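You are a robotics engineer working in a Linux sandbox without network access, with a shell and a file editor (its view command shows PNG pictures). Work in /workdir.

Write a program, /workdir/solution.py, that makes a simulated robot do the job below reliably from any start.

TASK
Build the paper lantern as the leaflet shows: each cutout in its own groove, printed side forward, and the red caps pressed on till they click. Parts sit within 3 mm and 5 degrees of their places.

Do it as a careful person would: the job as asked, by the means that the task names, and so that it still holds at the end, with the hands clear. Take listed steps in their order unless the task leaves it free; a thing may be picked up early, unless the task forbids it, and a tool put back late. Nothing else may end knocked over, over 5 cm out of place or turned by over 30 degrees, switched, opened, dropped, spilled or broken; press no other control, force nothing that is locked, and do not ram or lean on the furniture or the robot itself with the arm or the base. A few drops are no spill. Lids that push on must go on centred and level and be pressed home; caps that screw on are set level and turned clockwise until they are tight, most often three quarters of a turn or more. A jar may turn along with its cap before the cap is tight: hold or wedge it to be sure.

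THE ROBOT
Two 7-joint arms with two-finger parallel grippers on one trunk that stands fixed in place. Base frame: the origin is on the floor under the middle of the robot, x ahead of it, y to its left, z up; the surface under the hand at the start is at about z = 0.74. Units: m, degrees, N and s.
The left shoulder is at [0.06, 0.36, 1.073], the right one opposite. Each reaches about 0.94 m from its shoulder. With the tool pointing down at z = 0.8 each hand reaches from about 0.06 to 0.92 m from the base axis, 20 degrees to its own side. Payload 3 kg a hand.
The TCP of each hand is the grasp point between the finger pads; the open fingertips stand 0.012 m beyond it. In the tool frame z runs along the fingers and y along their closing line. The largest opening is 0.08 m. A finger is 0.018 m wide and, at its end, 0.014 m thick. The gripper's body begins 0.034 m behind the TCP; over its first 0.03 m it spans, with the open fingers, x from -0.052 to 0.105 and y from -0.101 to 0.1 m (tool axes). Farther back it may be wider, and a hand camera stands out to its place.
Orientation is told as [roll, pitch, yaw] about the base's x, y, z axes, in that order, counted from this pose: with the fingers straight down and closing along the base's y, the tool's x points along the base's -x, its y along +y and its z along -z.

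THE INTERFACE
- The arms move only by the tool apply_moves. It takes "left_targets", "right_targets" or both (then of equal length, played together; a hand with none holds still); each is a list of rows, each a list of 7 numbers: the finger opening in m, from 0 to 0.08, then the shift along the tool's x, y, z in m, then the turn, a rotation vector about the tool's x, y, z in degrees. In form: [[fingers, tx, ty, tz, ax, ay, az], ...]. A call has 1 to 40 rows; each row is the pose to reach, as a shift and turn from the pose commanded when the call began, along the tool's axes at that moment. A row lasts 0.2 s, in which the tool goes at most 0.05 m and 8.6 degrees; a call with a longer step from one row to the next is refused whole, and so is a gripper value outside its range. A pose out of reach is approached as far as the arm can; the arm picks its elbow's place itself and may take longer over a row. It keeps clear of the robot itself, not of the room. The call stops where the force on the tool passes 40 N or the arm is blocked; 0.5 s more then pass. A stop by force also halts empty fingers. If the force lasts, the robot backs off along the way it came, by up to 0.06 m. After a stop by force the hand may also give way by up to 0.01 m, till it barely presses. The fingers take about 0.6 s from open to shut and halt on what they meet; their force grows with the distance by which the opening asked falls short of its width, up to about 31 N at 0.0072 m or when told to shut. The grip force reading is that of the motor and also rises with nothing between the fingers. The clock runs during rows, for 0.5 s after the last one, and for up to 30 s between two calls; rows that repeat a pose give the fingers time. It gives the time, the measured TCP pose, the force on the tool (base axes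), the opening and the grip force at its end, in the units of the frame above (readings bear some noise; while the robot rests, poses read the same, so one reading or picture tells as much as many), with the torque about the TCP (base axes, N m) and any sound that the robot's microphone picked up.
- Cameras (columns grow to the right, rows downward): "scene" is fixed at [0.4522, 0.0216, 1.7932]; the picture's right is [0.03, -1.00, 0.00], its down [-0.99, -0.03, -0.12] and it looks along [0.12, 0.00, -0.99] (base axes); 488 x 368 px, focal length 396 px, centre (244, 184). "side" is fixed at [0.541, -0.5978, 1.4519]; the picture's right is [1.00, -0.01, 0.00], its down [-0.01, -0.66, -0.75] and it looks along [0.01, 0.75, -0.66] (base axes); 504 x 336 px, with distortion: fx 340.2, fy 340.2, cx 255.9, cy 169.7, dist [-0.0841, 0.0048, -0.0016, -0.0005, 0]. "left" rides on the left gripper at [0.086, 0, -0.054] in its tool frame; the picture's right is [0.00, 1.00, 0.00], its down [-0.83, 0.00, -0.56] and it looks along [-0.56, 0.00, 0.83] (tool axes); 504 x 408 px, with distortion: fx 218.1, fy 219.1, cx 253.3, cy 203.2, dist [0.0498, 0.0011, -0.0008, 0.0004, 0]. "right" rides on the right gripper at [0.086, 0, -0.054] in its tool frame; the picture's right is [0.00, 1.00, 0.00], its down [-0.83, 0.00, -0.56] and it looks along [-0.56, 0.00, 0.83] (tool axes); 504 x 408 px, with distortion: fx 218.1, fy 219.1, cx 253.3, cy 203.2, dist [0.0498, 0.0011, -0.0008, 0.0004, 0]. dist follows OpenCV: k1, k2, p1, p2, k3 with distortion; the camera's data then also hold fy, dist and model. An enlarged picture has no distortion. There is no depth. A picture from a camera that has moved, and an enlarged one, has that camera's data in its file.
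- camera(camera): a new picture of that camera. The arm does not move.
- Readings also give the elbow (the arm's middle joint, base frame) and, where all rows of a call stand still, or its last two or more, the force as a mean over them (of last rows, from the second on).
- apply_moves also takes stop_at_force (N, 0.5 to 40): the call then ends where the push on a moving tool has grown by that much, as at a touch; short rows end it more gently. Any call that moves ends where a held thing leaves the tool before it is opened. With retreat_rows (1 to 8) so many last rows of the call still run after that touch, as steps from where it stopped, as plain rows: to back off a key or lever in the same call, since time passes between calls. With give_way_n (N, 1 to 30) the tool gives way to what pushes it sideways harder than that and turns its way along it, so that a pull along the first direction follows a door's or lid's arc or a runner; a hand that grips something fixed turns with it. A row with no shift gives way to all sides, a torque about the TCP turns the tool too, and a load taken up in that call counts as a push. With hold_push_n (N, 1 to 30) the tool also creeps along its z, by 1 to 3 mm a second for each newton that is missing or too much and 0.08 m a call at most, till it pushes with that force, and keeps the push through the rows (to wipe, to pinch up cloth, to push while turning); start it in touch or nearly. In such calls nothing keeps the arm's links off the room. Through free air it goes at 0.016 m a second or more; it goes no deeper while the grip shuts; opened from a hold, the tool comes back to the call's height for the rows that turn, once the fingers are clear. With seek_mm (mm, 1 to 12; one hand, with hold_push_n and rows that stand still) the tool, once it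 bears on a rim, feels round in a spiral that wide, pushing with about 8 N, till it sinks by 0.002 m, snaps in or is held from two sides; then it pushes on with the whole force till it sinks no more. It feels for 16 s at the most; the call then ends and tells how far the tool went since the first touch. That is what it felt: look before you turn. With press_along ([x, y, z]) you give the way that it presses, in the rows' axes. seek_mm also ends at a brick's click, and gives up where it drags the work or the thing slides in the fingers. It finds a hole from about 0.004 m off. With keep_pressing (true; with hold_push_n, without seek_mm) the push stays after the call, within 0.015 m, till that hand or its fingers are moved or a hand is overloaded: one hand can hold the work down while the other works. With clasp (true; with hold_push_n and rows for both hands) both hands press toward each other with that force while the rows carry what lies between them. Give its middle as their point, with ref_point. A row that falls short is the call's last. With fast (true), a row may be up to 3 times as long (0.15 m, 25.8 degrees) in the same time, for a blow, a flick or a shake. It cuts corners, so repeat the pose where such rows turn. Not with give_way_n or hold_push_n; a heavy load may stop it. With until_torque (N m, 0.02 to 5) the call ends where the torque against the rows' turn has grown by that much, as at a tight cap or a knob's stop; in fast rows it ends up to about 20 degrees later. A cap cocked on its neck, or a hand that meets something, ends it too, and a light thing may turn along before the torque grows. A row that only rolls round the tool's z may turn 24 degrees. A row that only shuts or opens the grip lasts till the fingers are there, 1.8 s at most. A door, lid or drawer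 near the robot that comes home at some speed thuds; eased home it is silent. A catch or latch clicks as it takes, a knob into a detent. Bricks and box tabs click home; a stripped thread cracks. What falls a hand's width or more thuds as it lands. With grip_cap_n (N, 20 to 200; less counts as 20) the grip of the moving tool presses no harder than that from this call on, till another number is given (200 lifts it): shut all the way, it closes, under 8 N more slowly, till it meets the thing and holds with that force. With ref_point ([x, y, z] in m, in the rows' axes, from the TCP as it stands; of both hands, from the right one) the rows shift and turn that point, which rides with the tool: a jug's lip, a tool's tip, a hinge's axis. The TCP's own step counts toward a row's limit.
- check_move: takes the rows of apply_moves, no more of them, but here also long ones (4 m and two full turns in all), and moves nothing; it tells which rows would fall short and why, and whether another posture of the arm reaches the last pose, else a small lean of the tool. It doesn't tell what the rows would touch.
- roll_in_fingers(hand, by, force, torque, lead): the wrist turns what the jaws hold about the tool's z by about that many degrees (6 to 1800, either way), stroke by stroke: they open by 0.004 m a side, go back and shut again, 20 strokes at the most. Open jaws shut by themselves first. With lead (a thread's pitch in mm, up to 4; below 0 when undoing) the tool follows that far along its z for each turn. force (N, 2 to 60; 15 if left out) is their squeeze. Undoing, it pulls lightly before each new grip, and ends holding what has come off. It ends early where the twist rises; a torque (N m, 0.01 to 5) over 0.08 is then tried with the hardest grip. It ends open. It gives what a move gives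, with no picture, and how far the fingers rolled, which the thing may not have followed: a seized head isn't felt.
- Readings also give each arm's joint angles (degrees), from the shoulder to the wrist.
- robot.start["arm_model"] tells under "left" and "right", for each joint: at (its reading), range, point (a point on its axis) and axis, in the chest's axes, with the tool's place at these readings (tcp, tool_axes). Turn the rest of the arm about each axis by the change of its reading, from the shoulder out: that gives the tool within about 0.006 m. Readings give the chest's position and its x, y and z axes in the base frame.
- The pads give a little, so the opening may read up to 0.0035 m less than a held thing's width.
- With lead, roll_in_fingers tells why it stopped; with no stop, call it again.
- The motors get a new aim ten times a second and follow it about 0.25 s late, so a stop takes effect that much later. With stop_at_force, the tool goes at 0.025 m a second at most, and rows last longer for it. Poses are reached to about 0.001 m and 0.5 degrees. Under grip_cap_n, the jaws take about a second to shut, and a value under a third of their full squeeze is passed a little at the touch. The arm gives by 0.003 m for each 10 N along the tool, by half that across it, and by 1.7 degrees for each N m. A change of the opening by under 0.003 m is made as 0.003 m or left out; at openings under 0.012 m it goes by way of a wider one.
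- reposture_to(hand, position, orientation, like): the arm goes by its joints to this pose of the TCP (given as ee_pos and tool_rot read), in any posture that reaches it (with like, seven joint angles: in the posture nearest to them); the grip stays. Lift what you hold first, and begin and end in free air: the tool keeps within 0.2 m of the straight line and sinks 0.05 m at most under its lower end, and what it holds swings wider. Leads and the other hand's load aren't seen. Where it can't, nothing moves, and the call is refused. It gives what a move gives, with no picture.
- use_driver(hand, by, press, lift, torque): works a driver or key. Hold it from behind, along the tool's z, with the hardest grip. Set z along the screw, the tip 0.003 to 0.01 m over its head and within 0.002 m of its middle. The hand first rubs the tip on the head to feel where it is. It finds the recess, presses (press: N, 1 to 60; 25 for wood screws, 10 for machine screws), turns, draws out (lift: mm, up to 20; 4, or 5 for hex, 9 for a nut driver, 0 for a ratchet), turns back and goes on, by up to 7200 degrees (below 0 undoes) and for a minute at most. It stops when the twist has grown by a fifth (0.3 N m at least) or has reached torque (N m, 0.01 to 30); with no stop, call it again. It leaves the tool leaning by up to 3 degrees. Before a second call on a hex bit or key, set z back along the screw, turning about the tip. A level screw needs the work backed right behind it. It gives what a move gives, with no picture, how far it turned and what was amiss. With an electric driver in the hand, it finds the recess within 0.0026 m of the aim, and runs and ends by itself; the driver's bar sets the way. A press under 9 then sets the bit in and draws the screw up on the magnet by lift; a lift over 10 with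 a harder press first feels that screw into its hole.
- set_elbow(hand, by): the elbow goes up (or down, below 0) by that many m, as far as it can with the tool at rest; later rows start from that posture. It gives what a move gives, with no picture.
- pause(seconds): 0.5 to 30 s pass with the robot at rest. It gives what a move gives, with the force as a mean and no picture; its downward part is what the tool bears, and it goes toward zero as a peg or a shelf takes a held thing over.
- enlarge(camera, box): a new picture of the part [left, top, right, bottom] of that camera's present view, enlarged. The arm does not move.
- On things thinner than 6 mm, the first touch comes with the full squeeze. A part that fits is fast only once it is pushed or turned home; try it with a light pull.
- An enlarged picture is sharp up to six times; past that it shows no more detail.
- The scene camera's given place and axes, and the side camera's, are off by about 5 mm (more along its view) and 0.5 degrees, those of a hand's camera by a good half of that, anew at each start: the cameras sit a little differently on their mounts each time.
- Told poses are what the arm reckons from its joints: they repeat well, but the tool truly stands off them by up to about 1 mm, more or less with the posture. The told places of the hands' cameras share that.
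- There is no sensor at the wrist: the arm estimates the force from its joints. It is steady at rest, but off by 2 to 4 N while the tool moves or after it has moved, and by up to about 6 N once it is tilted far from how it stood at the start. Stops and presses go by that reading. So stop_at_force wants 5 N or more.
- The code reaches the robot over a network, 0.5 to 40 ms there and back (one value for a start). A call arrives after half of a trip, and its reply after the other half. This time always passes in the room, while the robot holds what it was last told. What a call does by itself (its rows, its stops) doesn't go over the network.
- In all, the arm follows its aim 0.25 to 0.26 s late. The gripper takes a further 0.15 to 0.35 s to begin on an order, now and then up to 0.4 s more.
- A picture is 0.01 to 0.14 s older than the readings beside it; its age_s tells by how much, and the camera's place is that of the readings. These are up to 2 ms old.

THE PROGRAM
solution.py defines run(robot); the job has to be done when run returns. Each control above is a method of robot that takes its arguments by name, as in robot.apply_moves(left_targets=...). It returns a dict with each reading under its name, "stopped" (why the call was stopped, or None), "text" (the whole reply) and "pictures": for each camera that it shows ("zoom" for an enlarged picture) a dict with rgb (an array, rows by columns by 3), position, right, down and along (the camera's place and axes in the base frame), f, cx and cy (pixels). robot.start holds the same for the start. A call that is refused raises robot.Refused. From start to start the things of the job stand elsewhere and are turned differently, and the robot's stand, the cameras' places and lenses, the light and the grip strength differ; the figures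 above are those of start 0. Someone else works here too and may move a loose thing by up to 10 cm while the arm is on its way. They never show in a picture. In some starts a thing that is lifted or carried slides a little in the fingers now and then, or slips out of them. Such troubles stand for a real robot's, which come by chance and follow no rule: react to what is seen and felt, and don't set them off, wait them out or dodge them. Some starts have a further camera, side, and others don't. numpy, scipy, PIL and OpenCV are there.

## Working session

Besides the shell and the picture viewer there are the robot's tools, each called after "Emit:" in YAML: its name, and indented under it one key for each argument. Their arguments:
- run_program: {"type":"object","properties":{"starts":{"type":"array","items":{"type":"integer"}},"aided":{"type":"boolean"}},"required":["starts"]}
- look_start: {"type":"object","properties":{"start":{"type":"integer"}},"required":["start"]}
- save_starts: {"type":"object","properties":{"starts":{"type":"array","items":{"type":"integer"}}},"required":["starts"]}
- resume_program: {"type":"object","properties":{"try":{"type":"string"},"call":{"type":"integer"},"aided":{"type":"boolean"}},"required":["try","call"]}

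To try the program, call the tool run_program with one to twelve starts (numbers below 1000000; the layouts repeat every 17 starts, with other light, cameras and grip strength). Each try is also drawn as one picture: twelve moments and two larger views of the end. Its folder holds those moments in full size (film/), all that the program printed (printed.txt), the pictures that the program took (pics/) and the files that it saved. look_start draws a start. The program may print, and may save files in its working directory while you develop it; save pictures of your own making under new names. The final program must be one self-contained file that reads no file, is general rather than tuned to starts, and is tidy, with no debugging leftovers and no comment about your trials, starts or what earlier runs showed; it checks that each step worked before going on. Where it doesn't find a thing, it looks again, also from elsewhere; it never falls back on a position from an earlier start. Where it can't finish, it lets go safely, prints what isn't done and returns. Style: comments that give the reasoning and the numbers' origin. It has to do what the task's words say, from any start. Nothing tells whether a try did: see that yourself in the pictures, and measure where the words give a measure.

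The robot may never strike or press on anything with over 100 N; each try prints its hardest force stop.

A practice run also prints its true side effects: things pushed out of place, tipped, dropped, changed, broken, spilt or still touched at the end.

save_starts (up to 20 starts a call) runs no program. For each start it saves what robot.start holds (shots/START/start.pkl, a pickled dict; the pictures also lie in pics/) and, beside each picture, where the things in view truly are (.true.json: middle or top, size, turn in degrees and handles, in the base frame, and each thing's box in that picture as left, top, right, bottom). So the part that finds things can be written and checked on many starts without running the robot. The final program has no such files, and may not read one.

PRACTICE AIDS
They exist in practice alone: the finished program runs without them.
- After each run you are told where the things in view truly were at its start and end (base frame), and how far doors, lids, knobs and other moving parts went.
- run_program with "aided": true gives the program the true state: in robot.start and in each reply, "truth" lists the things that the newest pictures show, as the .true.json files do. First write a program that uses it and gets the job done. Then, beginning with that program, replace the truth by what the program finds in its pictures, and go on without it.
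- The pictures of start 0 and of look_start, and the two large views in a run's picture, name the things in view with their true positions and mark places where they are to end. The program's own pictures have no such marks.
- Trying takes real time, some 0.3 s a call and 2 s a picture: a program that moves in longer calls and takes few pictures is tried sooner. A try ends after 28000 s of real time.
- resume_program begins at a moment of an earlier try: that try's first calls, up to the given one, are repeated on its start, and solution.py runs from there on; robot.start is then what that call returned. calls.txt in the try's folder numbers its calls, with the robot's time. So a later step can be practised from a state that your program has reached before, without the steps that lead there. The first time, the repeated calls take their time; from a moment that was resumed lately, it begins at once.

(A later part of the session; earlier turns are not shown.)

```bash
cd /workdir; cat src/30_vision*
```

```text
# ----------------------------------------------------------------------------------------------
# Pictures, and fitting shapes to their edges
# ----------------------------------------------------------------------------------------------

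# Where a hand's camera is told to sit (tool axes); its x is the picture's right, its z the view.
MOUNT = pose((0.086, 0.0, -0.05405), turn((0, -34.22, 0)) @ turn((0, 0, 90)))


class Body:
    """A shape with a pose: in the base frame, or in the tool frame of the hand that holds it.

    `slack` says how far a fit may move it from `prior`: three shifts (mm) and three turns
    (degrees) along its own axes."""

    def __init__(self, shape, T, slack=None, hand=None, name=""):
        self.shape, self.T, self.hand, self.name = shape, T, hand, name
        self.prior, self.slack = T, slack
        self.support = self.seen = 0.0

    def loosen(self, slack, T=None):
        self.T = self.prior = self.T if T is None else T
        self.slack = slack
        return self

    def nudge(self, step):
        self.T = self.T @ pose(step[:3], turn(np.degrees(step[3:])))


class View:
    """An undistorted picture with its camera. For a hand's camera, `mount` is a Body in the tool frame."""

    def __init__(self, picture, mount=None, blockers=()):
        self.rgb = np.asarray(picture["rgb"])[..., :3]
        self.smooth = cv2.GaussianBlur(self.rgb.astype(np.float32), (0, 0), 0.7)
        self.f, self.centre = float(picture["f"]), np.array([picture["cx"], picture["cy"]], float)
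        self.size = np.array(self.rgb.shape[1::-1])
        axes = np.column_stack([picture[k] for k in ("right", "down", "along")])
        told = pose(picture["position"], Rotation.from_matrix(axes).as_matrix())
        self.mount, self.blockers, self.tensors = mount, list(blockers), {}
        # The told pose of the tool is a Body too, so that a fit can allow for its small errors.
        self.carrier = Body(None, told @ inverse(MOUNT) if mount else told)

    @property
    def camera(self):
        return self.carrier.T @ self.mount.T if self.mount else self.carrier.T

    def place(self, body):
        """A body's pose in the base frame when the picture was taken."""
        return self.carrier.T @ body.T if body.hand else body.T

    def project(self, points):
        """Pixels and depths of points in the base frame."""
        local = apply(inverse(self.camera), points)
        depth = np.maximum(local[..., 2], 1e-3)
        return local[..., :2] / depth[..., None] * self.f + self.centre, depth

    def on_level(self, pixels, z):
        """Where the lines of sight through these pixels meet the level z."""
        flat = (np.asarray(pixels, float) - self.centre) / self.f
        rays = np.concatenate([flat, np.ones_like(flat[..., :1])], -1) @ self.camera[:3, :3].T
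        eye = self.camera[:3, 3]
        return eye + rays * ((z - eye[2]) / np.minimum(rays[..., 2], -1e-3))[..., None]

    def edge_tensor(self, blur_px):
        """Direction and (saturated) strength of the colour edges, spread over so many pixels."""
        if blur_px not in self.tensors:
            gx, gy = (cv2.Sobel(self.smooth, cv2.CV_32F, *d) / 8 for d in ((1, 0), (0, 1)))
            tensor = np.dstack([(gx * gx).sum(2), (gx * gy).sum(2), (gy * gy).sum(2)])
            tensor /= tensor[..., :1] + tensor[..., 2:] + 10.0 ** 2
            self.tensors[blur_px] = cv2.GaussianBlur(tensor, (0, 0), blur_px)
        return self.tensors[blur_px]

    def inside(self, pixels, margin=3):
        return np.all((pixels > margin) & (pixels < self.size - 1 - margin), -1)

    def visible(self, points, others=(), grow=1.0 * MM, own=None):
        """Which points (of the body `own`) lie in the picture, behind neither the hand nor other bodies."""
        shown = self.inside(self.project(points)[0])
        for body in dict.fromkeys(b for b in [*self.blockers, *others] if b is not own):
            into = inverse(self.place(body))
            shown[shown] = ~body.shape.hides(apply(into, self.camera[:3, 3]), apply(into, points[shown]), grow)
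        return shown


def sample(image, pixels):
    """Bilinear look-up at an array of (column, row)."""
    flat = pixels.reshape(-1, 2).astype(np.float32)
    count = len(flat)
    flat = np.resize(flat, (count // 1024 + 1, 1024, 2))
    values = cv2.remap(image, flat, None, cv2.INTER_LINEAR, borderMode=cv2.BORDER_REPLICATE)
    return values.reshape((-1,) + image.shape[2:])[:count].reshape(pixels.shape[:-1] + image.shape[2:])


class Outline:
    """The points on a body's edges that a view should show, and where it does show edges near them."""

    def __init__(self, view, body, others, spacing_px=7.0, grow=1.0 * MM):
        self.view, self.body = view, body
        T, shape = view.place(body), body.shape
        points, edge = shape.outline(apply(inverse(T), view.camera[:3, 3]), spacing_px / view.f)
        shown = view.visible(apply(T, points), others, grow, body)
        self.points, self.edge = points[shown], edge[shown]
        self.tangents = unit(shape.b[self.edge] - shape.a[self.edge])

    def in_picture(self):
        T = self.view.place(self.body)
        pixels, depth = self.view.project(apply(T, self.points))
        ahead = self.view.project(apply(T, self.points + 1e-4 * self.tangents))[0]
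        along = unit(ahead - pixels)
        return pixels, depth, along, along[:, ::-1] * (1, -1)

    def measure(self, reach):
        """Look across each point, up to `reach` (m; 2.5 px at least), for a step in colour."""
        pixels, depth, along, self.normals = self.in_picture()
        span = np.clip(reach * self.view.f / depth, 2.5, 40)
        steps = np.arange(-np.ceil(span.max()) - 2, np.ceil(span.max()) + 2.1, 0.5)
        grid = pixels[:, None] + steps[:, None] * self.normals[:, None]
        profile = sum(sample(self.view.smooth, grid + k * along[:, None]) for k in (-2, -1, 0, 1, 2)) / 5
        slope = np.linalg.norm(profile[:, 2:] - profile[:, :-2], axis=2)    # levels per pixel
        left, mid, right, steps = slope[:, :-2], slope[:, 1:-1], slope[:, 2:], steps[2:-2]
        peak = (mid >= left) & (mid > right) & (np.abs(steps) <= span[:, None])
        merit = peak * np.sqrt(np.minimum(mid, 40)) * np.exp(-0.7 * (steps / span[:, None]) ** 2)
        i, j = np.arange(len(pixels)), merit.argmax(1)
        bend = np.minimum(left[i, j] - 2 * mid[i, j] + right[i, j], -1e-6)
        offset = steps[j] + 0.25 * np.clip((left[i, j] - right[i, j]) / bend, -1, 1)
        self.found = pixels + offset[:, None] * self.normals
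        # Grain alone gives slopes of up to about 2 levels a pixel; from 8 on an edge is beyond doubt.
        self.quality = np.clip((mid[i, j] - 2) / 6, 0, 1) * peak[i, j]
        # Points on one edge share their errors, so a long edge counts as no more than four.
        self.share = np.minimum(1, 4 / np.bincount(self.edge)[self.edge])

    def residuals(self):
        """Distances (m) from the edges found, their noise, the points, and d(distance)/d(point)."""
        view = self.view
        points = apply(view.place(self.body), self.points)
        pixels, depth = view.project(points)
        slant = np.sum(self.normals * (pixels - view.centre), 1) / view.f
        gradient = np.c_[self.normals, -slant] @ view.camera[:3, :3].T
        scale = depth / view.f
        noise = np.hypot(0.4 * scale, 0.12 * MM)    # 0.4 px in the picture, 0.12 mm in the shapes
        return np.sum(self.normals * (pixels - self.found), 1) * scale, noise, points, gradient


def solve(outlines, free, reach):
    """One robust Gauss-Newton step on the poses of the free bodies."""
    column = {id(b): slice(6 * i, 6 * i + 6) for i, b in enumerate(free)}
    H, g = np.zeros((6 * len(free),) * 2), np.zeros(6 * len(free))
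    for body in free:
        slack = np.r_[np.array(body.slack[:3]) * MM, np.radians(body.slack[3:])]
        off = inverse(body.prior) @ body.T
        H[column[id(body)], column[id(body)]] += np.diag(slack ** -2)
        g[column[id(body)]] += np.r_[off[:3, 3], np.radians(rotvec(off))] / slack ** 2
    for o in outlines:
        r, noise, points, gradient = o.residuals()
        movers = [(o.body, o.view.place(o.body), 1), (o.view.mount, o.view.camera, -1)]
        if not o.body.hand:
            movers.append((o.view.carrier, o.view.carrier.T, -1))
        J = np.zeros((len(r), len(g)))
        for body, T, sign in movers:
            if id(body) in column:
                J[:, column[id(body)]] = sign * np.c_[gradient @ T[:3, :3],
                                                      np.cross(points - T[:3, 3], gradient) @ T[:3, :3]]
        weight = o.quality * o.share / noise ** 2 / (1 + (r / np.maximum(2 * noise, reach / 2)) ** 2) ** 2
        H += J.T @ (J * weight[:, None])
        g += J.T @ (weight * r)
    step = -np.linalg.solve(H, g)
    for body in free:
        body.nudge(step[column[id(body)]])


def fit(views, bodies, others=(), reaches=(4, 2, 1, 0.5), also_free=()):
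    """Move the bodies onto the edges in the views, looking ever less far (mm).

    Each body's `support` is then the part of its visible outline that lies on an edge."""
    free = [b for b in [*bodies, *also_free] if b.slack is not None]
    outlines = []
    for reach in np.array(reaches) * MM:
        outlines = [Outline(v, b, [*bodies, *others], grow=min(reach, 1.5 * MM)) for v in views for b in bodies]
        outlines = [o for o in outlines if len(o.points)]
        for o in outlines:
            o.measure(reach)
        for _ in range(3):
            solve(outlines, free, reach)
    for body in bodies:
        hits = [np.zeros(0)]
        for o in outlines:
            if o.body is body:
                r, noise = o.residuals()[:2]
                hits.append((np.abs(r) < 2.5 * noise) & (o.quality > 0.15))
        hits = np.concatenate(hits)
        body.seen, body.support = len(hits), hits.sum() / max(len(hits), 1)
    return outlines


def edge_scores(view, body, moves, blur, others=()):
    """How well the body's outline lies on edges after each of many small moves (4 x 4, its own axes)."""
    outline = Outline(view, body, others, spacing_px=10.0)
    if len(outline.points) < 8:
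        return np.zeros(len(moves))
    _, depth, _, normals = outline.in_picture()
    nx, ny = normals.T
    blur_px = max(1.0, round(2 * blur * MM * view.f / np.median(depth)) / 2)
    placed = view.place(body) @ moves
    pixels = view.project(outline.points @ placed[:, :3, :3].transpose(0, 2, 1) + placed[:, None, :3, 3])[0]
    xx, xy, yy = np.moveaxis(sample(view.edge_tensor(blur_px), pixels), -1, 0)
    across = xx * nx * nx + 2 * xy * nx * ny + yy * ny * ny
    # An edge along the outline counts for it, one across it (clutter) against it.
    # Long edges count with the root of their length, so that short ones are heard too.
    weight = np.bincount(outline.edge)[outline.edge] ** -0.5
    return ((1.5 * across - 0.5 * (xx + yy)) * view.inside(pixels)) @ weight / weight.sum()


def grid_moves(x=(0,), y=(0,), z=(0,), about_x=(0,), about_y=(0,), about_z=(0,), pivot=(0, 0, 0)):
    """All combinations of these shifts (mm) and turns (degrees, about the pivot), as poses."""
    grid = np.array(list(itertools.product(x, y, z, about_x, about_y, about_z)), float)
    moves = np.tile(np.eye(4), (len(grid), 1, 1))
    moves[:, :3, :3] = Rotation.from_rotvec(grid[:, 3:], degrees=True).as_matrix()
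    moves[:, :3, 3] = grid[:, :3] * MM + pivot - moves[:, :3, :3] @ np.asarray(pivot, float)
    return moves


def spread(limit, step):
    return np.arange(-round(limit / step), round(limit / step) + 1) * step


def snap(views, body, moves, blur, others=()):
    """Make the one of these moves after which the body fits the views best, give or take `blur` mm."""
    scores = sum(edge_scores(v, body, moves, blur, others) for v in views)
    body.T = body.T @ moves[scores.argmax()]
    return scores.max() / len(views)
```

```bash
cd /workdir; cat src/35_search* src/37_tint* src/40_arm* src/45_kinds*
```

```text
class PlanView:
    """Pictures redrawn as from straight above, for finding a shape wherever and however it is turned."""

    CELL, CORNER, CELLS = 2 * MM, np.array([0.25, -0.6]), (400, 640)    # what the two arms reach

    def __init__(self, views):
        self.views, self.spectra = views, {}
        self.places = self.CORNER + np.stack(np.indices(self.CELLS), -1) * self.CELL

    def redrawn(self, view, z):
        """The picture as if all of it lay at the level z, and which cells it covers."""
        points = np.dstack([self.places, np.full(self.CELLS, z)])
        pixels = view.project(points)[0]
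        coarse = view.visible(points[2::4, 2::4].reshape(-1, 3), grow=3 * MM).reshape(np.array(self.CELLS) // 4)
        return sample(view.smooth, pixels), np.kron(ndimage.binary_erosion(coarse), np.ones((4, 4), bool))

    def spectrum(self, z):
        """Edges at the level z, as complex numbers of twice their direction: so both sides of a
        line agree, and edges that cross (the mat's grid, clutter) cancel."""
        key = round(z / MM)
        if key not in self.spectra:
            field, count = 0, 0.5
            for view in self.views:
                image, covered = self.redrawn(view, z)
                g = (cv2.Sobel(image, cv2.CV_32F, 0, 1) + 1j * cv2.Sobel(image, cv2.CV_32F, 1, 0)) / 8
                field = field + covered * (g * g).sum(2) / ((np.abs(g) ** 2).sum(2) + 10.0 ** 2)
                count = count + covered
            self.spectra[key] = fft.fft2(ndimage.gaussian_filter(field / count, 1.3).astype(np.complex64))
        return self.spectra[key]

    def search(self, shape, z, yaws, count):
        """The upright poses at which the shape's level rims lie best on edges, best first."""
        rim = shape.sharp & (np.abs(shape.a[:, 2] - shape.b[:, 2]) < 1e-6) & (
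            np.maximum(shape.n1[:, 2], shape.n2[:, 2]) > 0.9)
        a, b = shape.a[rim], shape.b[rim]
        counts = np.ceil(np.linalg.norm(b - a, axis=1) / self.CELL).astype(int)
        along = np.concatenate([(np.arange(c) + 0.5) / c for c in counts])
        steps = np.repeat(b - a, counts, axis=0)
        points = np.repeat(a, counts, axis=0) + along[:, None] * steps
        normals = -np.exp(2j * np.arctan2(steps[:, 1], steps[:, 0]))
        weights = np.linalg.norm(steps, axis=1) / np.repeat(counts, counts)
        levels = np.round(points[:, 2], 4)
        best, best_yaw = np.full(self.CELLS, -1.0), np.zeros(self.CELLS)
        for yaw in yaws:
            cells = np.round(apply(upright(0, 0, 0, yaw), points)[:, :2] / self.CELL).astype(int)
            product = 0
            for level in np.unique(levels):
                here, template = levels == level, np.zeros(self.CELLS, np.complex64)
                np.add.at(template, tuple(cells[here].T), (weights * normals)[here] * np.exp(2j * np.radians(yaw)))
                product = product + self.spectrum(z + level) * np.conj(fft.fft2(template))
            score = fft.ifft2(product).real / weights.sum()
            best_yaw[score > best], best = yaw, np.maximum(best, score)
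        peaks = np.argwhere(best == ndimage.maximum_filter(best, 9))
        peaks = sorted(map(tuple, peaks), key=lambda cell: -best[cell])[:count]
        return [upright(*self.places[cell], z, best_yaw[cell]) for cell in peaks]

def tint(rgb):
    """Shares of red and green, and log brightness: each in units of how much it varies with light and camera."""
    rgb = np.asarray(rgb, np.float32) + 1
    total = rgb.sum(-1, keepdims=True)
    return np.concatenate([rgb[..., :2] / total / np.float32([0.02, 0.015]), np.log(total) / 0.5], -1)


class Clue:
    """Where a picture has a part's colour (+1) rather than that of the known body that belongs there (-1)."""

    def __init__(self, view, colour, bodies):
        self.view, self.blurred = view, {}
        pixels = np.stack(np.meshgrid(*(np.arange(0, n, 2) for n in view.size)), -1).reshape(-1, 2)
        ends = apply(view.camera, 2 * np.c_[(pixels - view.centre) / view.f, np.ones(len(pixels))])    # 2 m deep
        ways = []
        for body in [*bodies, *view.blockers]:
            into = inverse(view.place(body))
            ways.append(body.shape.entry(apply(into, view.camera[:3, 3]), apply(into, ends), 0.5 * MM))
        size = tuple((view.size[::-1] + 1) // 2)
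        self.depth, owner = 2 * np.min(ways, 0).reshape(size), np.argmin(ways, 0).reshape(size)
        seen, own = tint(view.smooth[::2, ::2]), tint(colour)
        away = np.linalg.norm(seen - own, axis=2)
        # Strong colours vary more. Where the known body looks like the part, the picture tells nothing.
        usual = np.full(size, 2 * (3 + 0.25 * np.linalg.norm((own - tint((1, 1, 1)))[:2]))) - away
        telling = np.ones(size)
        for label in np.unique(owner):
            typical = np.median(seen[owner == label], 0)
            near = ndimage.binary_dilation(owner == label, iterations=2)
            usual[near] = np.minimum(usual[near], np.linalg.norm(seen[near] - typical, axis=1))
            telling[near] = np.minimum(telling[near], np.linalg.norm(typical - own) / 2 - 0.3)
        self.likeness = (np.clip((usual - away) / 2, -1, 1) * np.maximum(telling, 0)).astype(np.float32)

    def at(self, points, blur):
        """The likeness at these points, blurred over so many mm; 0 where they are out of sight."""
        pixels, depth = self.view.project(points)
        sigma = round(blur * MM * self.view.f / np.median(depth.flat[::50])) / 2
        if sigma not in self.blurred:
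            self.blurred[sigma] = cv2.GaussianBlur(self.likeness, (0, 0), max(sigma, 0.3))
        column, row = np.moveaxis((np.clip(pixels, 0, self.view.size - 1) / 2).astype(int), -1, 0)
        shown = self.view.inside(pixels) & (depth < self.depth[row, column] + (4 + blur) * MM)
        return self.blurred[sigma][row, column] * shown


# ----------------------------------------------------------------------------------------------
# One arm: reach, moves, grip and camera
# ----------------------------------------------------------------------------------------------

# From robot.start["arm_model"]: shoulder to elbow, elbow to wrist, and the wrist's place,
# which is so far behind the TCP and so far off the tool's axis.
UPPER_ARM, FOREARM, WRIST_BEHIND, WRIST_ASIDE = 0.3266, 0.3928, 0.207, 0.088
FOREARM_KINK = 12.1    # degrees between the forearm's roll axis and the line from elbow to wrist
WIDE_OPEN = 0.08


class Trouble(Exception):
    """A step didn't work and may be tried again. `lost` is the body that has to be found anew, if any."""

    def __init__(self, message, lost=None):
        super().__init__(message)
        self.lost = lost


class Hand:
    def __init__(self, robot, side):
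        self.robot, self.side = robot, side
        self.sign = 1 if side == "left" else -1
        model, self.lens = robot.start["arm_model"][side], robot.start["pictures"][side]
        self.shoulder = np.add(model["point"][0], robot.start["chest position"])
        self.roll_range = model["range"][6]
        self.mount = Body(None, MOUNT, (3, 3, 3, 0.4, 0.4, 0.4))    # the camera's stated error
        self.base = np.eye(4)    # brings this arm's told poses into line with the other's
        self.reply = robot.start
        self.opening = min(self.width, WIDE_OPEN)
        self.held, self.took_at, self.clicks = None, None, 0
        self.offset = np.eye(4)    # from the readings to the poses that the pictures tell
        self.T = self.reading()
        self.sync(View(self.lens, self.mount))

    @property
    def width(self):
        return self.reply[self.side + "_width"]

    @property
    def wound_up(self):
        """Straight moves let the first and third joints creep against each other, till the elbow sticks out."""
        first, _, third = self.reply[self.side + "_joint angles"][:3]
        return max(abs(first), abs(third)) > 85

    def reading(self):
        R = Rotation.from_euler("xyz", self.reply[self.side + "_tool_rot"], degrees=True).as_matrix()
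        return pose(self.reply[self.side + "_ee_pos"] + self.offset[:3, 3], R @ FINGERS_DOWN @ self.offset[:3, :3])

    def sync(self, view):
        """Things are measured from the poses that the pictures tell, so bring the readings into line with those."""
        seen = view.carrier.T
        self.T = pose(self.T[:3, 3] + seen[:3, 3] - self.reading()[:3, 3], seen[:3, :3])
        self.offset = np.eye(4)
        told = self.reading()
        self.offset = pose(seen[:3, 3] - told[:3, 3], told[:3, :3].T @ seen[:3, :3])

    def spare_reach(self, T):
        """By how much (m) the arm could stretch further at this pose."""
        local = T[:3, :3].T @ (T[:3, 3] - self.shoulder) - (0, 0, WRIST_BEHIND)
        return UPPER_ARM + FOREARM - np.hypot(np.hypot(*local[:2]) - WRIST_ASIDE, local[2])

    def posture(self, T):
        """With the elbow up: the wrist's place, its bend, and how far its roll is from an end (degrees)."""
        z = T[:3, 2]
        flange = T[:3, 3] - WRIST_BEHIND * z
        forearm = flange - self.shoulder
        for _ in range(4):
            aside = unit(forearm - z * (forearm @ z))
            wrist = flange - WRIST_ASIDE * aside
            line = wrist - self.shoulder
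            span = np.linalg.norm(line)
            cosine = (span ** 2 + FOREARM ** 2 - UPPER_ARM ** 2) / (2 * span * FOREARM)
            dip = np.arccos(np.clip(cosine, -1, 1)) + np.radians(FOREARM_KINK)
            line /= span
            forearm = np.cos(dip) * line - np.sin(dip) * unit(UP - line * line[2])
        roll = self.sign * np.degrees(np.arctan2(-aside @ T[:3, 1], -aside @ T[:3, 0]))
        low, high = self.roll_range
        return wrist, angle_between(forearm, z), (high - low) / 2 - abs(wrap(roll - (low + high) / 2))

    def strain(self, T):
        """A cost that grows as the arm nears full stretch, the end of its roll or a straight wrist."""
        spare = self.spare_reach(T) / MM
        if spare < 1.5:
            return np.inf
        _, bend, roll = self.posture(T)
        if roll < 4 or bend < 12:
            return np.inf
        return 0.2 * max(0, 20 - spare) + 0.1 * max(0, 30 - roll) + 0.1 * max(0, 30 - bend) + (165 - roll) / 200

    def within_reach(self, T, spare=1 * MM):
        """The pose, drawn in level toward the shoulder if the arm is too short for it."""
        for _ in range(4):
            lack = spare - self.spare_reach(T)
            if lack > 0:
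                T = shifted(T, lack * unit((self.shoulder - T[:3, 3]) * (1, 1, 0)))
        return T

    def twist(self, T):
        """The tool's turn about its own axis, counted so that it never wraps within the wrist's range."""
        level = swing(T[:3, 2], -UP) @ T[:3, :3] @ FINGERS_DOWN
        toward = T[:3, 3] - self.shoulder
        middle = np.degrees(np.arctan2(toward[1], toward[0])) + self.sign * np.mean(self.roll_range)
        return middle + wrap(heading(level) - middle)

    def line(self, A, B, step=0.04):
        """Poses from A (left out) to B: a straight line, turning the way that the wrist can."""
        (ta, tb), za = (self.twist(A), self.twist(B)), A[:3, 2]
        if gap(A, B)[1] < 20:
            tb = ta + wrap(tb - ta)
        lean = rotvec(swing(za, B[:3, 2]))
        count = int(max(gap(A, B)[0] / step, (abs(tb - ta) + 1.5 * np.linalg.norm(lean)) / 8)) + 1
        return [pose(A[:3, 3] + t * (B[:3, 3] - A[:3, 3]),
                     swing(-UP, turn(t * lean) @ za) @ turn((0, 0, ta + t * (tb - ta))) @ FINGERS_DOWN)
                for t in np.arange(1, count + 1) / count]

    def play(self, poses, **options):
        """One call of apply_moves. False if it was stopped or fell short."""
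        back = inverse(self.T)
        rows = [[float(v) for v in (self.opening, *(back @ T)[:3, 3], *rotvec(back @ T))] for T in poses]
        try:
            self.reply = self.robot.apply_moves(**{self.side + "_targets": rows}, **options)
        except self.robot.Refused as refusal:
            raise Trouble(f"a move was refused ({refusal})")
        arrived = not self.reply["stopped"] and "out of reach" not in self.reply["text"]
        self.clicks += any(sound in str(self.reply.get("heard")) for sound in ("snap", "click"))
        # Each call misses its aim by a fresh 0.3 mm or so, while the next one's rows count from the aim.
        # So after a short move the aim is the better guess of where they start, after a long one the reading.
        miss = poses[-1][:3, 3] - self.reading()[:3, 3]
        trust = max(0.0, 0.75 - gap(self.T, poses[-1])[0] / 0.2) * (arrived and np.linalg.norm(miss) < 2 * MM)
        self.T = shifted(self.reading(), trust * miss)
        self.check_load()
        return arrived

    def reposture(self, T, like):
        """Go to the pose by the joints, into the posture nearest to these angles. False if the arm can't."""
        orientation = Rotation.from_matrix(T[:3, :3] @ FINGERS_DOWN).as_euler("xyz", degrees=True)
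        try:
            self.reply = self.robot.reposture_to(hand=self.side, position=T[:3, 3].tolist(),
                                                 orientation=orientation.tolist(), like=[float(a) for a in like])
        except self.robot.Refused:
            return False
        self.T = self.reading()
        self.check_load()
        return not self.reply["stopped"]

    def check_load(self):
        if self.held and (self.width < self.held.kind.width * MM / 2 - 1 * MM or "left the tool" in self.reply["text"]):
            part = self.forget_load()
            raise Trouble(f"the {part.name} slipped out of the fingers", part)

    def forget_load(self):
        part, self.held = self.held, None
        part.T, part.hand = self.T @ part.T, None
        return part

    def move(self, goal, step=0.04, rest=0, **options):
        """Go straight to the goal and rest there for so many rows. False if it didn't get there."""
        poses = [self.within_reach(T) for T in self.line(self.T, goal, step) + [goal] * rest]
        size = 20 if gap(self.T, goal)[1] > 20 or len(poses) > 40 else 40    # 20 rows turn by 160 degrees at most
        return all(self.play(poses[i:i + size], **options) for i in range(0, len(poses), size))

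    def set_opening(self, opening, **options):
        self.opening = opening
        self.play([self.T], **options)

    def look(self, points=None, margin=12):
        """A picture from where the hand is, enlarged to just hold these points (base frame)."""
        lens = self.lens
        size = np.array(lens["rgb"].shape[1::-1], float)
        low, high = np.zeros(2), size
        if points is not None:
            local = apply(inverse(self.T @ self.mount.T), points)
            flat = np.clip(local[:, :2] / np.maximum(local[:, 2:], 0.01), -1.3, 1.3)
            flat *= 1 + lens.get("dist", [0])[0] * np.sum(flat ** 2, 1, keepdims=True)
            pixels = np.clip(flat * lens["f"] + (lens["cx"], lens["cy"]), 0, size)
            # Past six times, enlarging adds no detail.
            part = size * np.clip(np.max((np.ptp(pixels, axis=0) + 2 * margin) / size), 1 / 6, 1)
            low = np.clip((pixels.min(0) + pixels.max(0) - part) / 2, 0, size - part)
            high = low + part
        reply = self.robot.enlarge(camera=self.side, box=[int(round(v)) for v in (*low, *high)])
        gripper = Body(gripper_shape(round(self.width / 2 / MM * 4) / 4), np.eye(4), hand=self)
        view = View(reply["pictures"]["zoom"], self.mount, [gripper] + [self.held] * bool(self.held))
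        view.carrier.T = self.base @ view.carrier.T
        self.sync(view)
        return view


class Room:
    """A map of how high things stand. Nothing on the table overhangs, so where a hand is clear of
    this map, so is its way straight up."""

    CELL, CORNER, CELLS = 2 * MM, np.array([0.0, -0.8]), (650, 850)
    MARGINS = (2, 4, 8, 14)    # mm

    def __init__(self, bodies, table):
        heights = np.full(self.CELLS, table, np.float32)
        pieces = [apply(body.T, solid.corners) for body in bodies for solid in body.shape.solids]
        for corners in sorted(pieces, key=lambda c: c[:, 2].max()):
            cells = np.round((corners[:, 1::-1] - self.CORNER[::-1]) / self.CELL * 16).astype(np.int32)
            cv2.fillConvexPoly(heights, cv2.convexHull(cells), float(corners[:, 2].max()), shift=4)
        self.grown = [cv2.dilate(heights, cv2.getStructuringElement(cv2.MORPH_ELLIPSE, (m + 1, m + 1)))
                      for m in self.MARGINS]

    def margin(self, points, loose):
        """The widest of the margins (mm) that the points keep. Those not `loose` (fingertips, a
        part being set down) are meant to come close to what is under them."""
        cells = np.clip(np.round((points[:, :2] - self.CORNER) / self.CELL).astype(int), 0, np.array(self.CELLS) - 1)
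        kept = 0
        for margin, heights in zip(self.MARGINS, self.grown):
            if np.any(points[:, 2] - np.where(loose, margin, 0.5) * MM < heights[cells[:, 0], cells[:, 1]]):
                break
            kept = margin
        return kept

    def clearance(self, hand, T, opening, carrying=False):
        """The margin that a hand keeps at a pose: with its wrist and, on its way, with its load."""
        own = hand_skin(round(opening / 2 / MM))
        if carrying and hand.held:
            own = np.vstack([own, apply(hand.held.T, hand.held.shape.skin)])
        points = np.vstack([apply(T, own), hand.posture(T)[0] + WRIST_BALL])
        return self.margin(points, np.r_[carrying | (own[:, 2] < 0), np.ones(len(WRIST_BALL), bool)])


WRIST_BALL = lathe([(25, -68), (55, -45), (72, 0)], sides=16).skin(8 * MM)


@functools.lru_cache(maxsize=None)
def hand_skin(half):
    return np.vstack([gripper_shape(half).skin, HAND_REST.skin])

# ----------------------------------------------------------------------------------------------
# How each kind of part is held
# ----------------------------------------------------------------------------------------------

def tool_at(x, z, spin, lean):
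    """The tool's pose in a part's axes. It leans about its closing line; above 0 lifts the camera."""
    return pose((x * MM, 0, z * MM), turn((0, 0, spin)) @ FINGERS_DOWN @ turn((0, lean, 0)))


def tip_depth(lean):
    """How far (mm) the lowest corner of a fingertip, which is 18 wide, lies under the TCP."""
    return FINGERTIP * np.cos(np.radians(lean)) + 9 * abs(np.sin(np.radians(lean)))


def spins(step):
    return [(upright(0, 0, 0, a), 0.0) for a in range(0, 360, step)]


@dataclasses.dataclass(eq=False)
class Kind:
    shape: Shape
    width: float        # mm between the pads
    room: float         # mm more than that are opened to take it
    grips: list         # (tool's pose in the part's axes, cost)
    turns: list         # (pose, cost): how else the part may be thought to stand when it is taken
    entry: float        # mm above its seat at which it meets the frame
    slack: tuple        # how far a close look may correct its pose (see Body)


def card_grips():
    """By the top bar, the TCP 3 mm under the edge. The camera lies in the card's plane and sees
    its lower corner only from beyond its end, so the hand goes toward one end."""
    grips = []
    for side, offset, lean in itertools.product((0, 180), (15, 25, 35, 45, 55, 0, -15, -30, -45), spread(24, 8)):
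        G = upright(0, 0, 0, side) @ tool_at(-offset, CARD_HEIGHT - 15 + tip_depth(lean), 0, lean)
        blind = abs((G @ MOUNT)[0, 3]) < (CARD_HALF + 15) * MM
        grips.append((G, 0.08 * abs(offset - 15) + 0.15 * abs(lean) + 12 * blind))
    return grips


# A card can rock by 2.5 degrees in its stand's slot. Taking it rocked gains 5 mm of reach a degree.
ROCKED = [(pose(rotation=turn((a, 0, 0))), 0.8 * abs(a)) for a in (0, -1.2, 1.2, -2.4, 2.4)]
CARDS = Kind(CARD, 2.06, 20, card_grips(), ROCKED, WALL_TOP - FLOOR, (2, 2, 1, 1.5, 0.5, 1))
# The fingertips stay 2.5 mm above a ring's rim, 2 mm above the roof's plate, 2.5 mm above a cap's foot.
TEALIGHTS = Kind(TEALIGHT, 36.9, 14, [(tool_at(0, 8.5 + tip_depth(a), 0, a), 0.1 * abs(a)) for a in spread(32, 8)],
                 spins(10), RING_TOP - FLOOR, (2, 2, 2, 5, 5, 0.01))
ROOFS = Kind(ROOF, 26, 16, [(tool_at(0, 9 + tip_depth(a), spin, a), 0.2 * abs(a) + 3 * abs(np.cos(np.radians(spin))))
                            for a in spread(16, 8) for spin in range(0, 180, 15)],
             spins(180), PIN_TOP - WALL_TOP, (2, 2, 2, 2, 2, 2))
CAPS = Kind(CAP, 18, 12, [(tool_at(0, 2.5 + tip_depth(a), 0, a), 0.3 * abs(a)) for a in spread(24, 6)],
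            spins(10), PIN_TOP - WALL_TOP - ROOF_PLATE, (2, 2, 1, 1, 1, 0.01))


class Part(Body):
    """A thing to be built in. `seat` is its pose in the frame's axes once it is;
    `slot` is a card's pose in the axes of its `stand` till it is taken."""

    def __init__(self, kind, T, name):
        super().__init__(kind.shape, T, kind.slack, name=name)
        self.kind, self.seat, self.stand, self.slot = kind, None, None, None
        self.shown = self.clicked = False
```

```bash
cd /workdir; cat src/50_bench* src/55_finder*
```

```text
# ----------------------------------------------------------------------------------------------
# What stands where, and moving the hands safely above it
# ----------------------------------------------------------------------------------------------

ON_MAT = TABLE + MAT_HEIGHT * MM
SAFE_HEIGHT = ON_MAT + (WALL_TOP + 30 + 15) * MM    # 15 mm over the finished lantern's knob
FLAT = (4, 4, 1.5, 0.3, 0.3, 2)    # slack of a thing that stands level
POSTURE = (0.3, 0.3, 0.3, 0.05, 0.05, 0.05)    # slack of a told pose of the tool
TOUCH = 8.0    # N; the force reading drifts by up to 6


def eye_pose(eye, yaw, pitch=0.0):
    """The tool's pose that puts its camera at `eye`; at pitch 0 that looks 34 degrees ahead of straight down."""
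    R = turn((0, 0, yaw)) @ turn((0, pitch, 0)) @ FINGERS_DOWN
    return pose(eye - R @ MOUNT[:3, 3], R)


class Bench:
    def __init__(self, robot):
        self.hands = self.left, self.right = [Hand(robot, side) for side in ("left", "right")]
        self.mat = self.frame = self.keep_out = None
        self.stands, self.parts = [], []

    def other(self, hand):
        return self.left if hand is self.right else self.right

    def bodies(self, *without):
        """All that is known to stand on the table."""
        known = [self.mat, self.keep_out, self.frame, *self.stands, *self.parts]
        return [b for b in known if b and not b.hand and b not in without]

    def room(self, *without):
        return Room(self.bodies(*without), TABLE)

    def riders(self, body):
        """The parts that sit in the frame, or in a stand."""
        return [p for p in self.parts if not p.hand and (p.stand is body or body is self.frame and p.seat is not None)]

    def raised(self, hand, T, spare=0.0):
        """The pose, lifted till the hand and its load pass over everything."""
        points = hand_skin(round(WIDE_OPEN / 2 / MM))
        if hand.held:
            points = np.vstack([points, apply(hand.held.T, hand.held.shape.bounds)])
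        return shifted(T, UP * max(0.0, SAFE_HEIGHT + spare - apply(T, points)[:, 2].min()))

    def rise(self, hand, spare=0.0):
        top = self.raised(hand, hand.T, spare)
        if gap(hand.T, top)[0] > 2 * MM and not hand.move(top, step=0.025) and hand.reply["stopped"]:
            raise Trouble(f"the {hand.side} hand was stopped on its way up")

    def travel(self, hand, goal, alone=True):
        """Up, and over to above the goal. The other hand first gets out of the way."""
        if alone:
            self.park(self.other(hand))
        if hand.wound_up:
            self.park(hand)
        self.rise(hand)
        if not hand.move(self.raised(hand, goal), rest=2) and hand.reply["stopped"]:
            raise Trouble(f"the {hand.side} hand was stopped on its way")

    def park(self, hand):
        """High up in front of its own shoulder. Going by the joints brings the elbow back to the top;
        the tool may sink by 50 mm on such a way."""
        home = pose(hand.shoulder + (0.29, 0.05 * hand.sign, 0.03), FINGERS_DOWN)
        if gap(hand.T, home)[0] > 0.02 or hand.wound_up:
            self.rise(hand, 0.05)
            if not hand.reposture(home, like=(0, -50, 0, 155, 0, 75, 0)):
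                hand.move(home)

    def look_at(self, body, slant=20, yaws=range(-80, 81, 20), hands=None, distance=0.28, through=None):
        """A close picture of a body, `slant` degrees off straight down, from where it shows best."""
        corners = apply(body.T, body.shape.bounds)
        samples = apply(body.T, body.shape.skin[::max(1, len(body.shape.skin) // 40)]) + 2 * MM * UP
        options = []
        for hand, yaw in itertools.product(hands or [h for h in self.hands if not h.held], yaws):
            eye = corners.mean(0) + turn((0, 0, yaw)) @ turn((0, -slant, 0)) @ UP * distance
            T = hand.within_reach(self.raised(hand, eye_pose(eye, yaw)), 5 * MM)
            seen_from = (T @ MOUNT)[:3, 3]
            hidden = np.zeros(len(samples), bool)
            for other in self.bodies(through or body, self.mat, *self.riders(through or body)):
                into = inverse(other.T)
                hidden |= other.shape.hides(apply(into, seen_from), apply(into, samples), 2 * MM)
            cost = hand.strain(T) + 30 * hidden.mean() + 100 * np.linalg.norm(seen_from - eye)
            options.append((cost + 3 * gap(hand.T, T)[0], hand, T))
        cost, hand, T = min(options, key=lambda option: option[0])
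        if cost == np.inf:
            raise Trouble(f"no camera gets a view of the {body.name}")
        self.travel(hand, T)
        return hand.look(corners, margin=14)

    def put(self, body, T):
        """Note a new pose of a body. What sits in it goes along."""
        for part in self.riders(body):
            part.T = T @ inverse(body.T) @ part.T
        body.T = T

    def refit(self, views, body, reach=0.0, slack=None, enough=0.65):
        """Correct a standing body's pose from pictures, searching `reach` mm around; True if it is there."""
        others, twin = self.bodies(body), Body(body.shape, body.T, name=body.name)
        if getattr(body, "stand", None):
            # Seen edge-on, a card is a few thin lines. Its slot holds the foot, so only its lean is open.
            twin.T, slack, reaches = body.stand.T @ body.slot, (2, 0.4, 1, 1.5, 0.3, 0.4), (1, 0.6, 0.4)
            snap(views[-1:], twin, grid_moves(spread(4, 1), about_x=spread(4, 0.25)), 0.3, others)
        else:
            turns = np.abs(body.shape.bounds[:, :2]).max() > 0.05    # the small parts are round
            coarse, fine = spread(reach, 1.5), spread(1.5, 0.5)
            snap(views[-1:], twin, grid_moves(coarse, coarse, about_z=spread(reach / 4 * turns, 1)), 0.9, others)
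            snap(views[-1:], twin, grid_moves(fine, fine, about_z=spread(0.8 * turns, 0.4)), 0.3, others)
            reaches = (1, 0.6, 0.4) if body.shape is CARD else (2.5, 1.5, 0.8, 0.4)
        # The last picture counts as it is told; those from other postures may be off by a little.
        apart = [v.carrier.loosen(POSTURE) for v in views if gap(v.carrier.T, views[-1].carrier.T)[0] > 5 * MM]
        if twin.loosen(slack or body.slack).slack is FLAT:
            twin.prior = upright(*twin.T[:3, 3], heading(twin.T))
        fit(views, [twin], others, reaches, apart)
        found = twin.support > enough and twin.seen >= 12
        if found:
            self.put(body, twin.T)
        return found

# ----------------------------------------------------------------------------------------------
# Finding the things
# ----------------------------------------------------------------------------------------------

# Shares of red and green in each card's colour.
CARD_COLOURS = {"diffuser": (0.36, 0.34), "star": (0.52, 0.39), "mountain": (0.19, 0.34), "forest": (0.14, 0.46),
                "village": (0.69, 0.19), "fir": (0.24, 0.48), "gate": (0.50, 0.34)}
# Camera places (hand, x, y) that cover the arms' reach; the later ones look behind tall things.
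STATIONS = (("right", 0.58, -0.33), ("left", 0.58, 0.36), ("right", 0.55, -0.05), ("left", 0.62, 0.10),
            ("right", 0.66, -0.45), ("left", 0.66, 0.50), ("right", 0.40, -0.20), ("left", 0.40, 0.25))


class Finder:
    def __init__(self, bench):
        self.bench = bench

    def overviews(self):
        """Views from high above: from three stations first, then from one more each time."""
        views = []
        for side, x, y in STATIONS:
            hand = getattr(self.bench, side)
            self.bench.travel(hand, eye_pose(np.array([x, y, TABLE + 0.45]), 0, 17))
            views.append(hand.look())
            if len(views) >= 3:
                yield views

    def survey(self):
        """Find all that isn't known, looking from further stations while something is missing."""
        bench = self.bench
        for views in self.overviews():
            if not bench.frame:
                self.find_frame(PlanView(views))
                if not bench.frame:
                    continue
                self.calibrate()
            plan = PlanView(views)
            if not bench.mat:
                self.find_mat(plan)
            self.find_stands(plan)
            self.find_loose(plan)
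            if not self.missing():
                return
        raise Trouble("not found: " + ", ".join(self.missing()))

    def missing(self):
        names = [b.name for b in self.bench.parts] + [b.name for b in (self.bench.frame, self.bench.mat) if b]
        wanted = ("frame", "mat", "roof", "tealight", "tealight", "cap", "cap", *CARD_ORDER)
        return list((collections.Counter(wanted) - collections.Counter(names)).elements())

    def frame_in(self, view, T):
        """The frame as one picture has it, near this pose. The camera may be 10 mm off where it is told to sit."""
        frame = Body(FRAME, T, name="frame")
        snap([view], frame, grid_moves(spread(16, 2), spread(16, 2), spread(8, 4), about_z=spread(3, 3)), 1.2)
        snap([view], frame, grid_moves(spread(3, 1), spread(3, 1), spread(4, 2), about_z=spread(2, 1)), 0.5)
        frame.outlines = fit([view], [frame.loosen((6, 6, 5, 1, 1, 3))], reaches=(2.5, 1.5, 0.8, 0.4))
        return frame

    def find_frame(self, plan):
        for T in plan.search(FRAME, ON_MAT, range(0, 360, 4), 3):
            frame = self.frame_in(self.bench.look_at(Body(FRAME, T, name="frame"), distance=0.32), T)
            if frame.support > 0.65:
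                self.bench.frame = frame
                return

    def calibrate(self):
        """Find how the cameras truly sit on the hands: so that the frame stands in one place
        from whichever side it is seen, and the fingers where they are."""
        bench, frame = self.bench, self.bench.frame
        marks = Body(finger_marks(WIDE_OPEN / 2 / MM), np.eye(4), hand=True)
        seen_at = {}
        for hand in sorted(bench.hands, key=lambda h: gap(h.T, frame.T)[0]):
            own = Body(FRAME, upright(*frame.T[:2, 3], ON_MAT, heading(frame.T)), (9, 9, 2, 0.4, 0.4, 3))
            toward = frame.T[:3, 3] - hand.shoulder
            yaws = np.degrees(np.arctan2(toward[1], toward[0])) + np.array([0, -80, 80])
            views = [bench.look_at(frame, 25, yaw + spread(10, 10), [hand], 0.30) for yaw in yaws]
            fingers = hand.look(apply(hand.T, marks.shape.bounds))
            fingers.blockers = []
            free = [hand.mount] + [v.carrier.loosen(POSTURE) for v in views]
            for _ in range(3):    # a picture that misled in one round is set right by the better camera of the next
                outlines = [self.frame_in(view, own.T).outlines[0] for view in views]
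                for outline in outlines:
                    outline.body = own
                for reach in (30, 15, 8, 4, 2):
                    solve(outlines, [own, *free], reach * MM)
                fit([*views, fingers], [own, marks], reaches=(3, 2, 1, 0.5), also_free=free)
                if own.support > 0.85 and marks.support > 0.6:
                    break
            seen_at[hand] = own.T
        # Each arm stands off its told poses by its own millimetre or so. Let them meet in the middle.
        middle = np.mean([T[:3, 3] for T in seen_at.values()], 0)
        for hand, T in seen_at.items():
            hand.base = pose(middle - T[:3, 3])
            frame.loosen(FLAT, hand.base @ T)

    def find_mat(self, plan):
        bench = self.bench
        mat = Body(MAT, plan.search(MAT, TABLE, np.arange(0, 180, 1.5), 1)[0], (8, 8, 1, 0.1, 0.1, 2), name="mat")
        fit(plan.views, [mat], bench.bodies(), (6, 3, 2))
        if mat.support > 0.5:
            # The leaflet stands 25 mm behind the mat and leans back by 20 degrees. Keep out of all that strip.
            away = upright(*mat.T[:3, 3], heading(mat.T) + 180 * (mat.T[0, 1] < 0))
            steps = [box(-500, 500, 180 + 0.36 * z, 400, 0, z + 10, False) for z in range(0, 260, 10)]
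            bench.mat, bench.keep_out = mat, Body(Shape(steps), away)

    def find_stands(self, plan):
        bench = self.bench
        if len(bench.stands) == 2:
            return
        loaded = {n: joined([(STANDS[n], np.eye(4))] + [(CARD, T) for T in slot_places(n)]) for n in STANDS}
        tried = [s.T for s in bench.stands]
        for T in plan.search(loaded[3], ON_MAT, range(0, 180, 3), 40):
            if len(bench.stands) == 2 or len(tried) == 5:
                break
            if any(gap(T, other)[0] < 0.12 for other in tried) or not self.is_free(T):
                continue
            tried.append(T)
            T = T @ upright(0, 0, 0, 180 * (T[0, 1] < 0))    # its y away from the robot
            view = bench.look_at(Body(loaded[4], T, name="stand"), 38, [heading(T) + 90])
            for count in (4, 3):    # three slots would fit a part of four
                if self.read_stand(view, Body(loaded[count], T), count):
                    break
        if len(bench.stands) == 2:
            cards = [p for p in bench.parts if p.kind is CARDS]
            distances = np.linalg.norm([[c.colour - CARD_COLOURS[n] for n in CARD_ORDER] for c in cards], axis=2)
            for i, j in zip(*linear_sum_assignment(distances ** 2)):
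                cards[i].name = CARD_ORDER[j]

    def read_stand(self, view, whole, count):
        """Fit a stand and its cards, and note each card's colour and printed side."""
        bench = self.bench
        for _ in range(2):
            snap([view], whole, grid_moves(spread(8, 2), spread(64, 2), about_z=spread(1.5, 1.5)), 1.2, bench.bodies())
        stand = Body(STANDS[count], whole.T, FLAT, name="stand")
        cards = [Part(CARDS, whole.T @ T, "card") for T in slot_places(count)]
        for card in cards:
            snap([view], card, grid_moves(about_x=spread(4, 0.4)), 0.5, [stand, *cards])
            card.loosen((3, 1.5, 1, 3, 0.3, 1)).stand = stand
        fit([view], [stand, *cards], bench.bodies(), (3, 2, 1, 0.5))
        if min(b.support for b in [stand, *cards]) < 0.7:
            return False
        x, z = np.meshgrid(np.arange(-70, 70, 0.3), np.arange(CARD_HEIGHT - 7.5, CARD_HEIGHT - 1.5, 0.3))
        for card in cards:
            bar = sample(view.smooth, view.project(apply(card.T, np.dstack([x, 0 * x - 1, z]) * MM))[0])
            colour, light = np.median(bar, (0, 1)), bar.mean(2)
            card.colour = colour[:2] / colour.sum()
            # The print's snow stands out of the top bar by 14 % or more, the grain of a blank face by 3 %.
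            card.blank = np.percentile(light - ndimage.median_filter(light, 15), 99.5) < 0.06 * light.mean()
        # The palest card may be the diffuser, which is blank on both sides. It counts as facing like the others.
        palest = min(cards, key=lambda card: np.ptp([*card.colour, 1 - card.colour.sum()]))
        if np.linalg.norm(palest.colour - CARD_COLOURS["diffuser"]) < 0.07:
            palest.blank = np.mean([card.blank for card in cards if card is not palest]) > 0.5
        for card, slot in zip(cards, slot_places(count)):
            card.slot = slot @ upright(0, 0, 0, 180 * card.blank)
            card.loosen(CARDS.slack, card.T @ upright(0, 0, 0, 180 * card.blank))
        bench.stands.append(stand)
        bench.parts += cards
        return True

    def find_again(self, body):
        """Look for a thing that has been moved or dropped."""
        bench = self.bench
        if body is bench.frame or body in bench.stands:
            self.follow(body)
        elif body.kind is CARDS:
            for views in self.overviews():
                break
            raise Lost
        else:
            bench.parts.remove(body)
            self.survey()

    def follow(self, body):
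        """Find the frame or a stand, with what sits in it, near where it was."""
        bench, was = self.bench, body.T
        whole = joined([(b.shape, inverse(was) @ b.T) for b in [body, *bench.riders(body)]])
        for views in self.overviews():
            places = PlanView(views).search(whole, ON_MAT, heading(was) + spread(60, 3), 30)
            for T in [T for T in places if gap(T, was)[0] < 0.16][:3]:
                bench.put(body, T)
                view = bench.look_at(Body(whole, T, name=body.name), 30, distance=0.32, through=body)
                twin = Body(whole, T)
                snap([view], twin, grid_moves(spread(14, 2), spread(14, 2), about_z=spread(3, 1.5)), 1.2, bench.bodies(body, *bench.riders(body)))
                bench.put(body, twin.T)
                if bench.refit([view], body, 3, FLAT):
                    return
            bench.put(body, was)
        raise Trouble(f"the {body.name} can't be found")

    def is_free(self, T):
        """Whether no known thing, bar the mat, stands at this place."""
        return self.bench.room().margin(np.array([[*T[:2, 3], ON_MAT + 3 * MM]]), False) > 0

    def floor_under(self, T):
        on_mat = self.bench.mat and MAT.solids[0].outside(apply(inverse(self.bench.mat.T), [*T[:2, 3], TABLE + MM])) < 0
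        return ON_MAT if on_mat else TABLE

    def red_spots(self, plan):
        """Places of red spots of a cap's size, the reddest first."""
        spots = []
        for view in plan.views:
            image, covered = plan.redrawn(view, ON_MAT + 8 * MM)
            r, g, b = np.moveaxis(image, -1, 0)
            redness = (r - 2 * g + b) / (r + 10) * (r > b) * covered    # 0.7 for a cap, about 0 for wood
            count, _, stats, centres = cv2.connectedComponentsWithStats((redness > 0.3).astype(np.uint8))
            for area, centre in zip(stats[1:, cv2.CC_STAT_AREA] * (plan.CELL / MM) ** 2, centres[1:, ::-1]):
                top = np.r_[plan.CORNER + centre * plan.CELL, ON_MAT + 8 * MM]
                if 60 < area < 700 and view.visible(top[None], self.bench.bodies(self.bench.mat))[0]:
                    spots.append((abs(area - 330), upright(*top)))
        return [T for _, T in sorted(spots, key=lambda spot: spot[0])]

    def find_loose(self, plan):
        """The roof, tealights and caps. Each candidate has to bear a close look."""
        bench = self.bench
        for kind, name in ((ROOFS, "roof"), (TEALIGHTS, "tealight"), (CAPS, "cap")):
            if name not in self.missing():
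                continue
            if kind is CAPS:
                places = self.red_spots(plan)
            elif kind is ROOFS:
                places = plan.search(ROOF, ON_MAT - 3 * MM, range(0, 180, 4), 12)
            else:
                places = plan.search(Shape(lines=circle(0, 0, 20, 18.5)), ON_MAT - 3 * MM, [0], 12)
            tried = []
            for T in places:
                if name not in self.missing() or len(tried) == 4:
                    break
                if self.is_free(T) and all(gap(T, other)[0] > 0.015 for other in tried):
                    tried.append(T)
                    part = Part(kind, upright(*T[:2, 3], self.floor_under(T), heading(T)), name)
                    if self.examine(part):
                        bench.parts.append(part)

    def examine(self, part):
        """Look closely at a loose part from two sides. It may lie aslant on the mat's edge."""
        bench = self.bench
        slack = {ROOFS: (4, 4, 4, 4, 4, 2), TEALIGHTS: (4, 4, 4, 15, 15, 0.01), CAPS: (4, 4, 4, 3, 3, 0.01)}[part.kind]
        first = bench.look_at(part, 20, distance=0.24)
        if part.kind is not CAPS:
            tilts = spread(4, 2) if part.kind is ROOFS else spread(24, 8)
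            moves = grid_moves(spread(10, 2), spread(10, 2), spread(4, 4), about_x=tilts, about_y=tilts)
            snap([first], part, moves, 1.5, bench.bodies())
        if not bench.refit([first], part, 10, slack):
            return False
        yaw = heading(first.carrier.T @ pose(rotation=FINGERS_DOWN))
        second = bench.look_at(part, 25, [yaw + a for a in (-120, -90, -60, 60, 90, 120)], distance=0.24)
        fit([first, second], [part.loosen(slack)], bench.bodies(), (5, 4))
        found = bench.refit([first, second], part, 0, slack)
        part.loosen(part.kind.slack)
        return found
```

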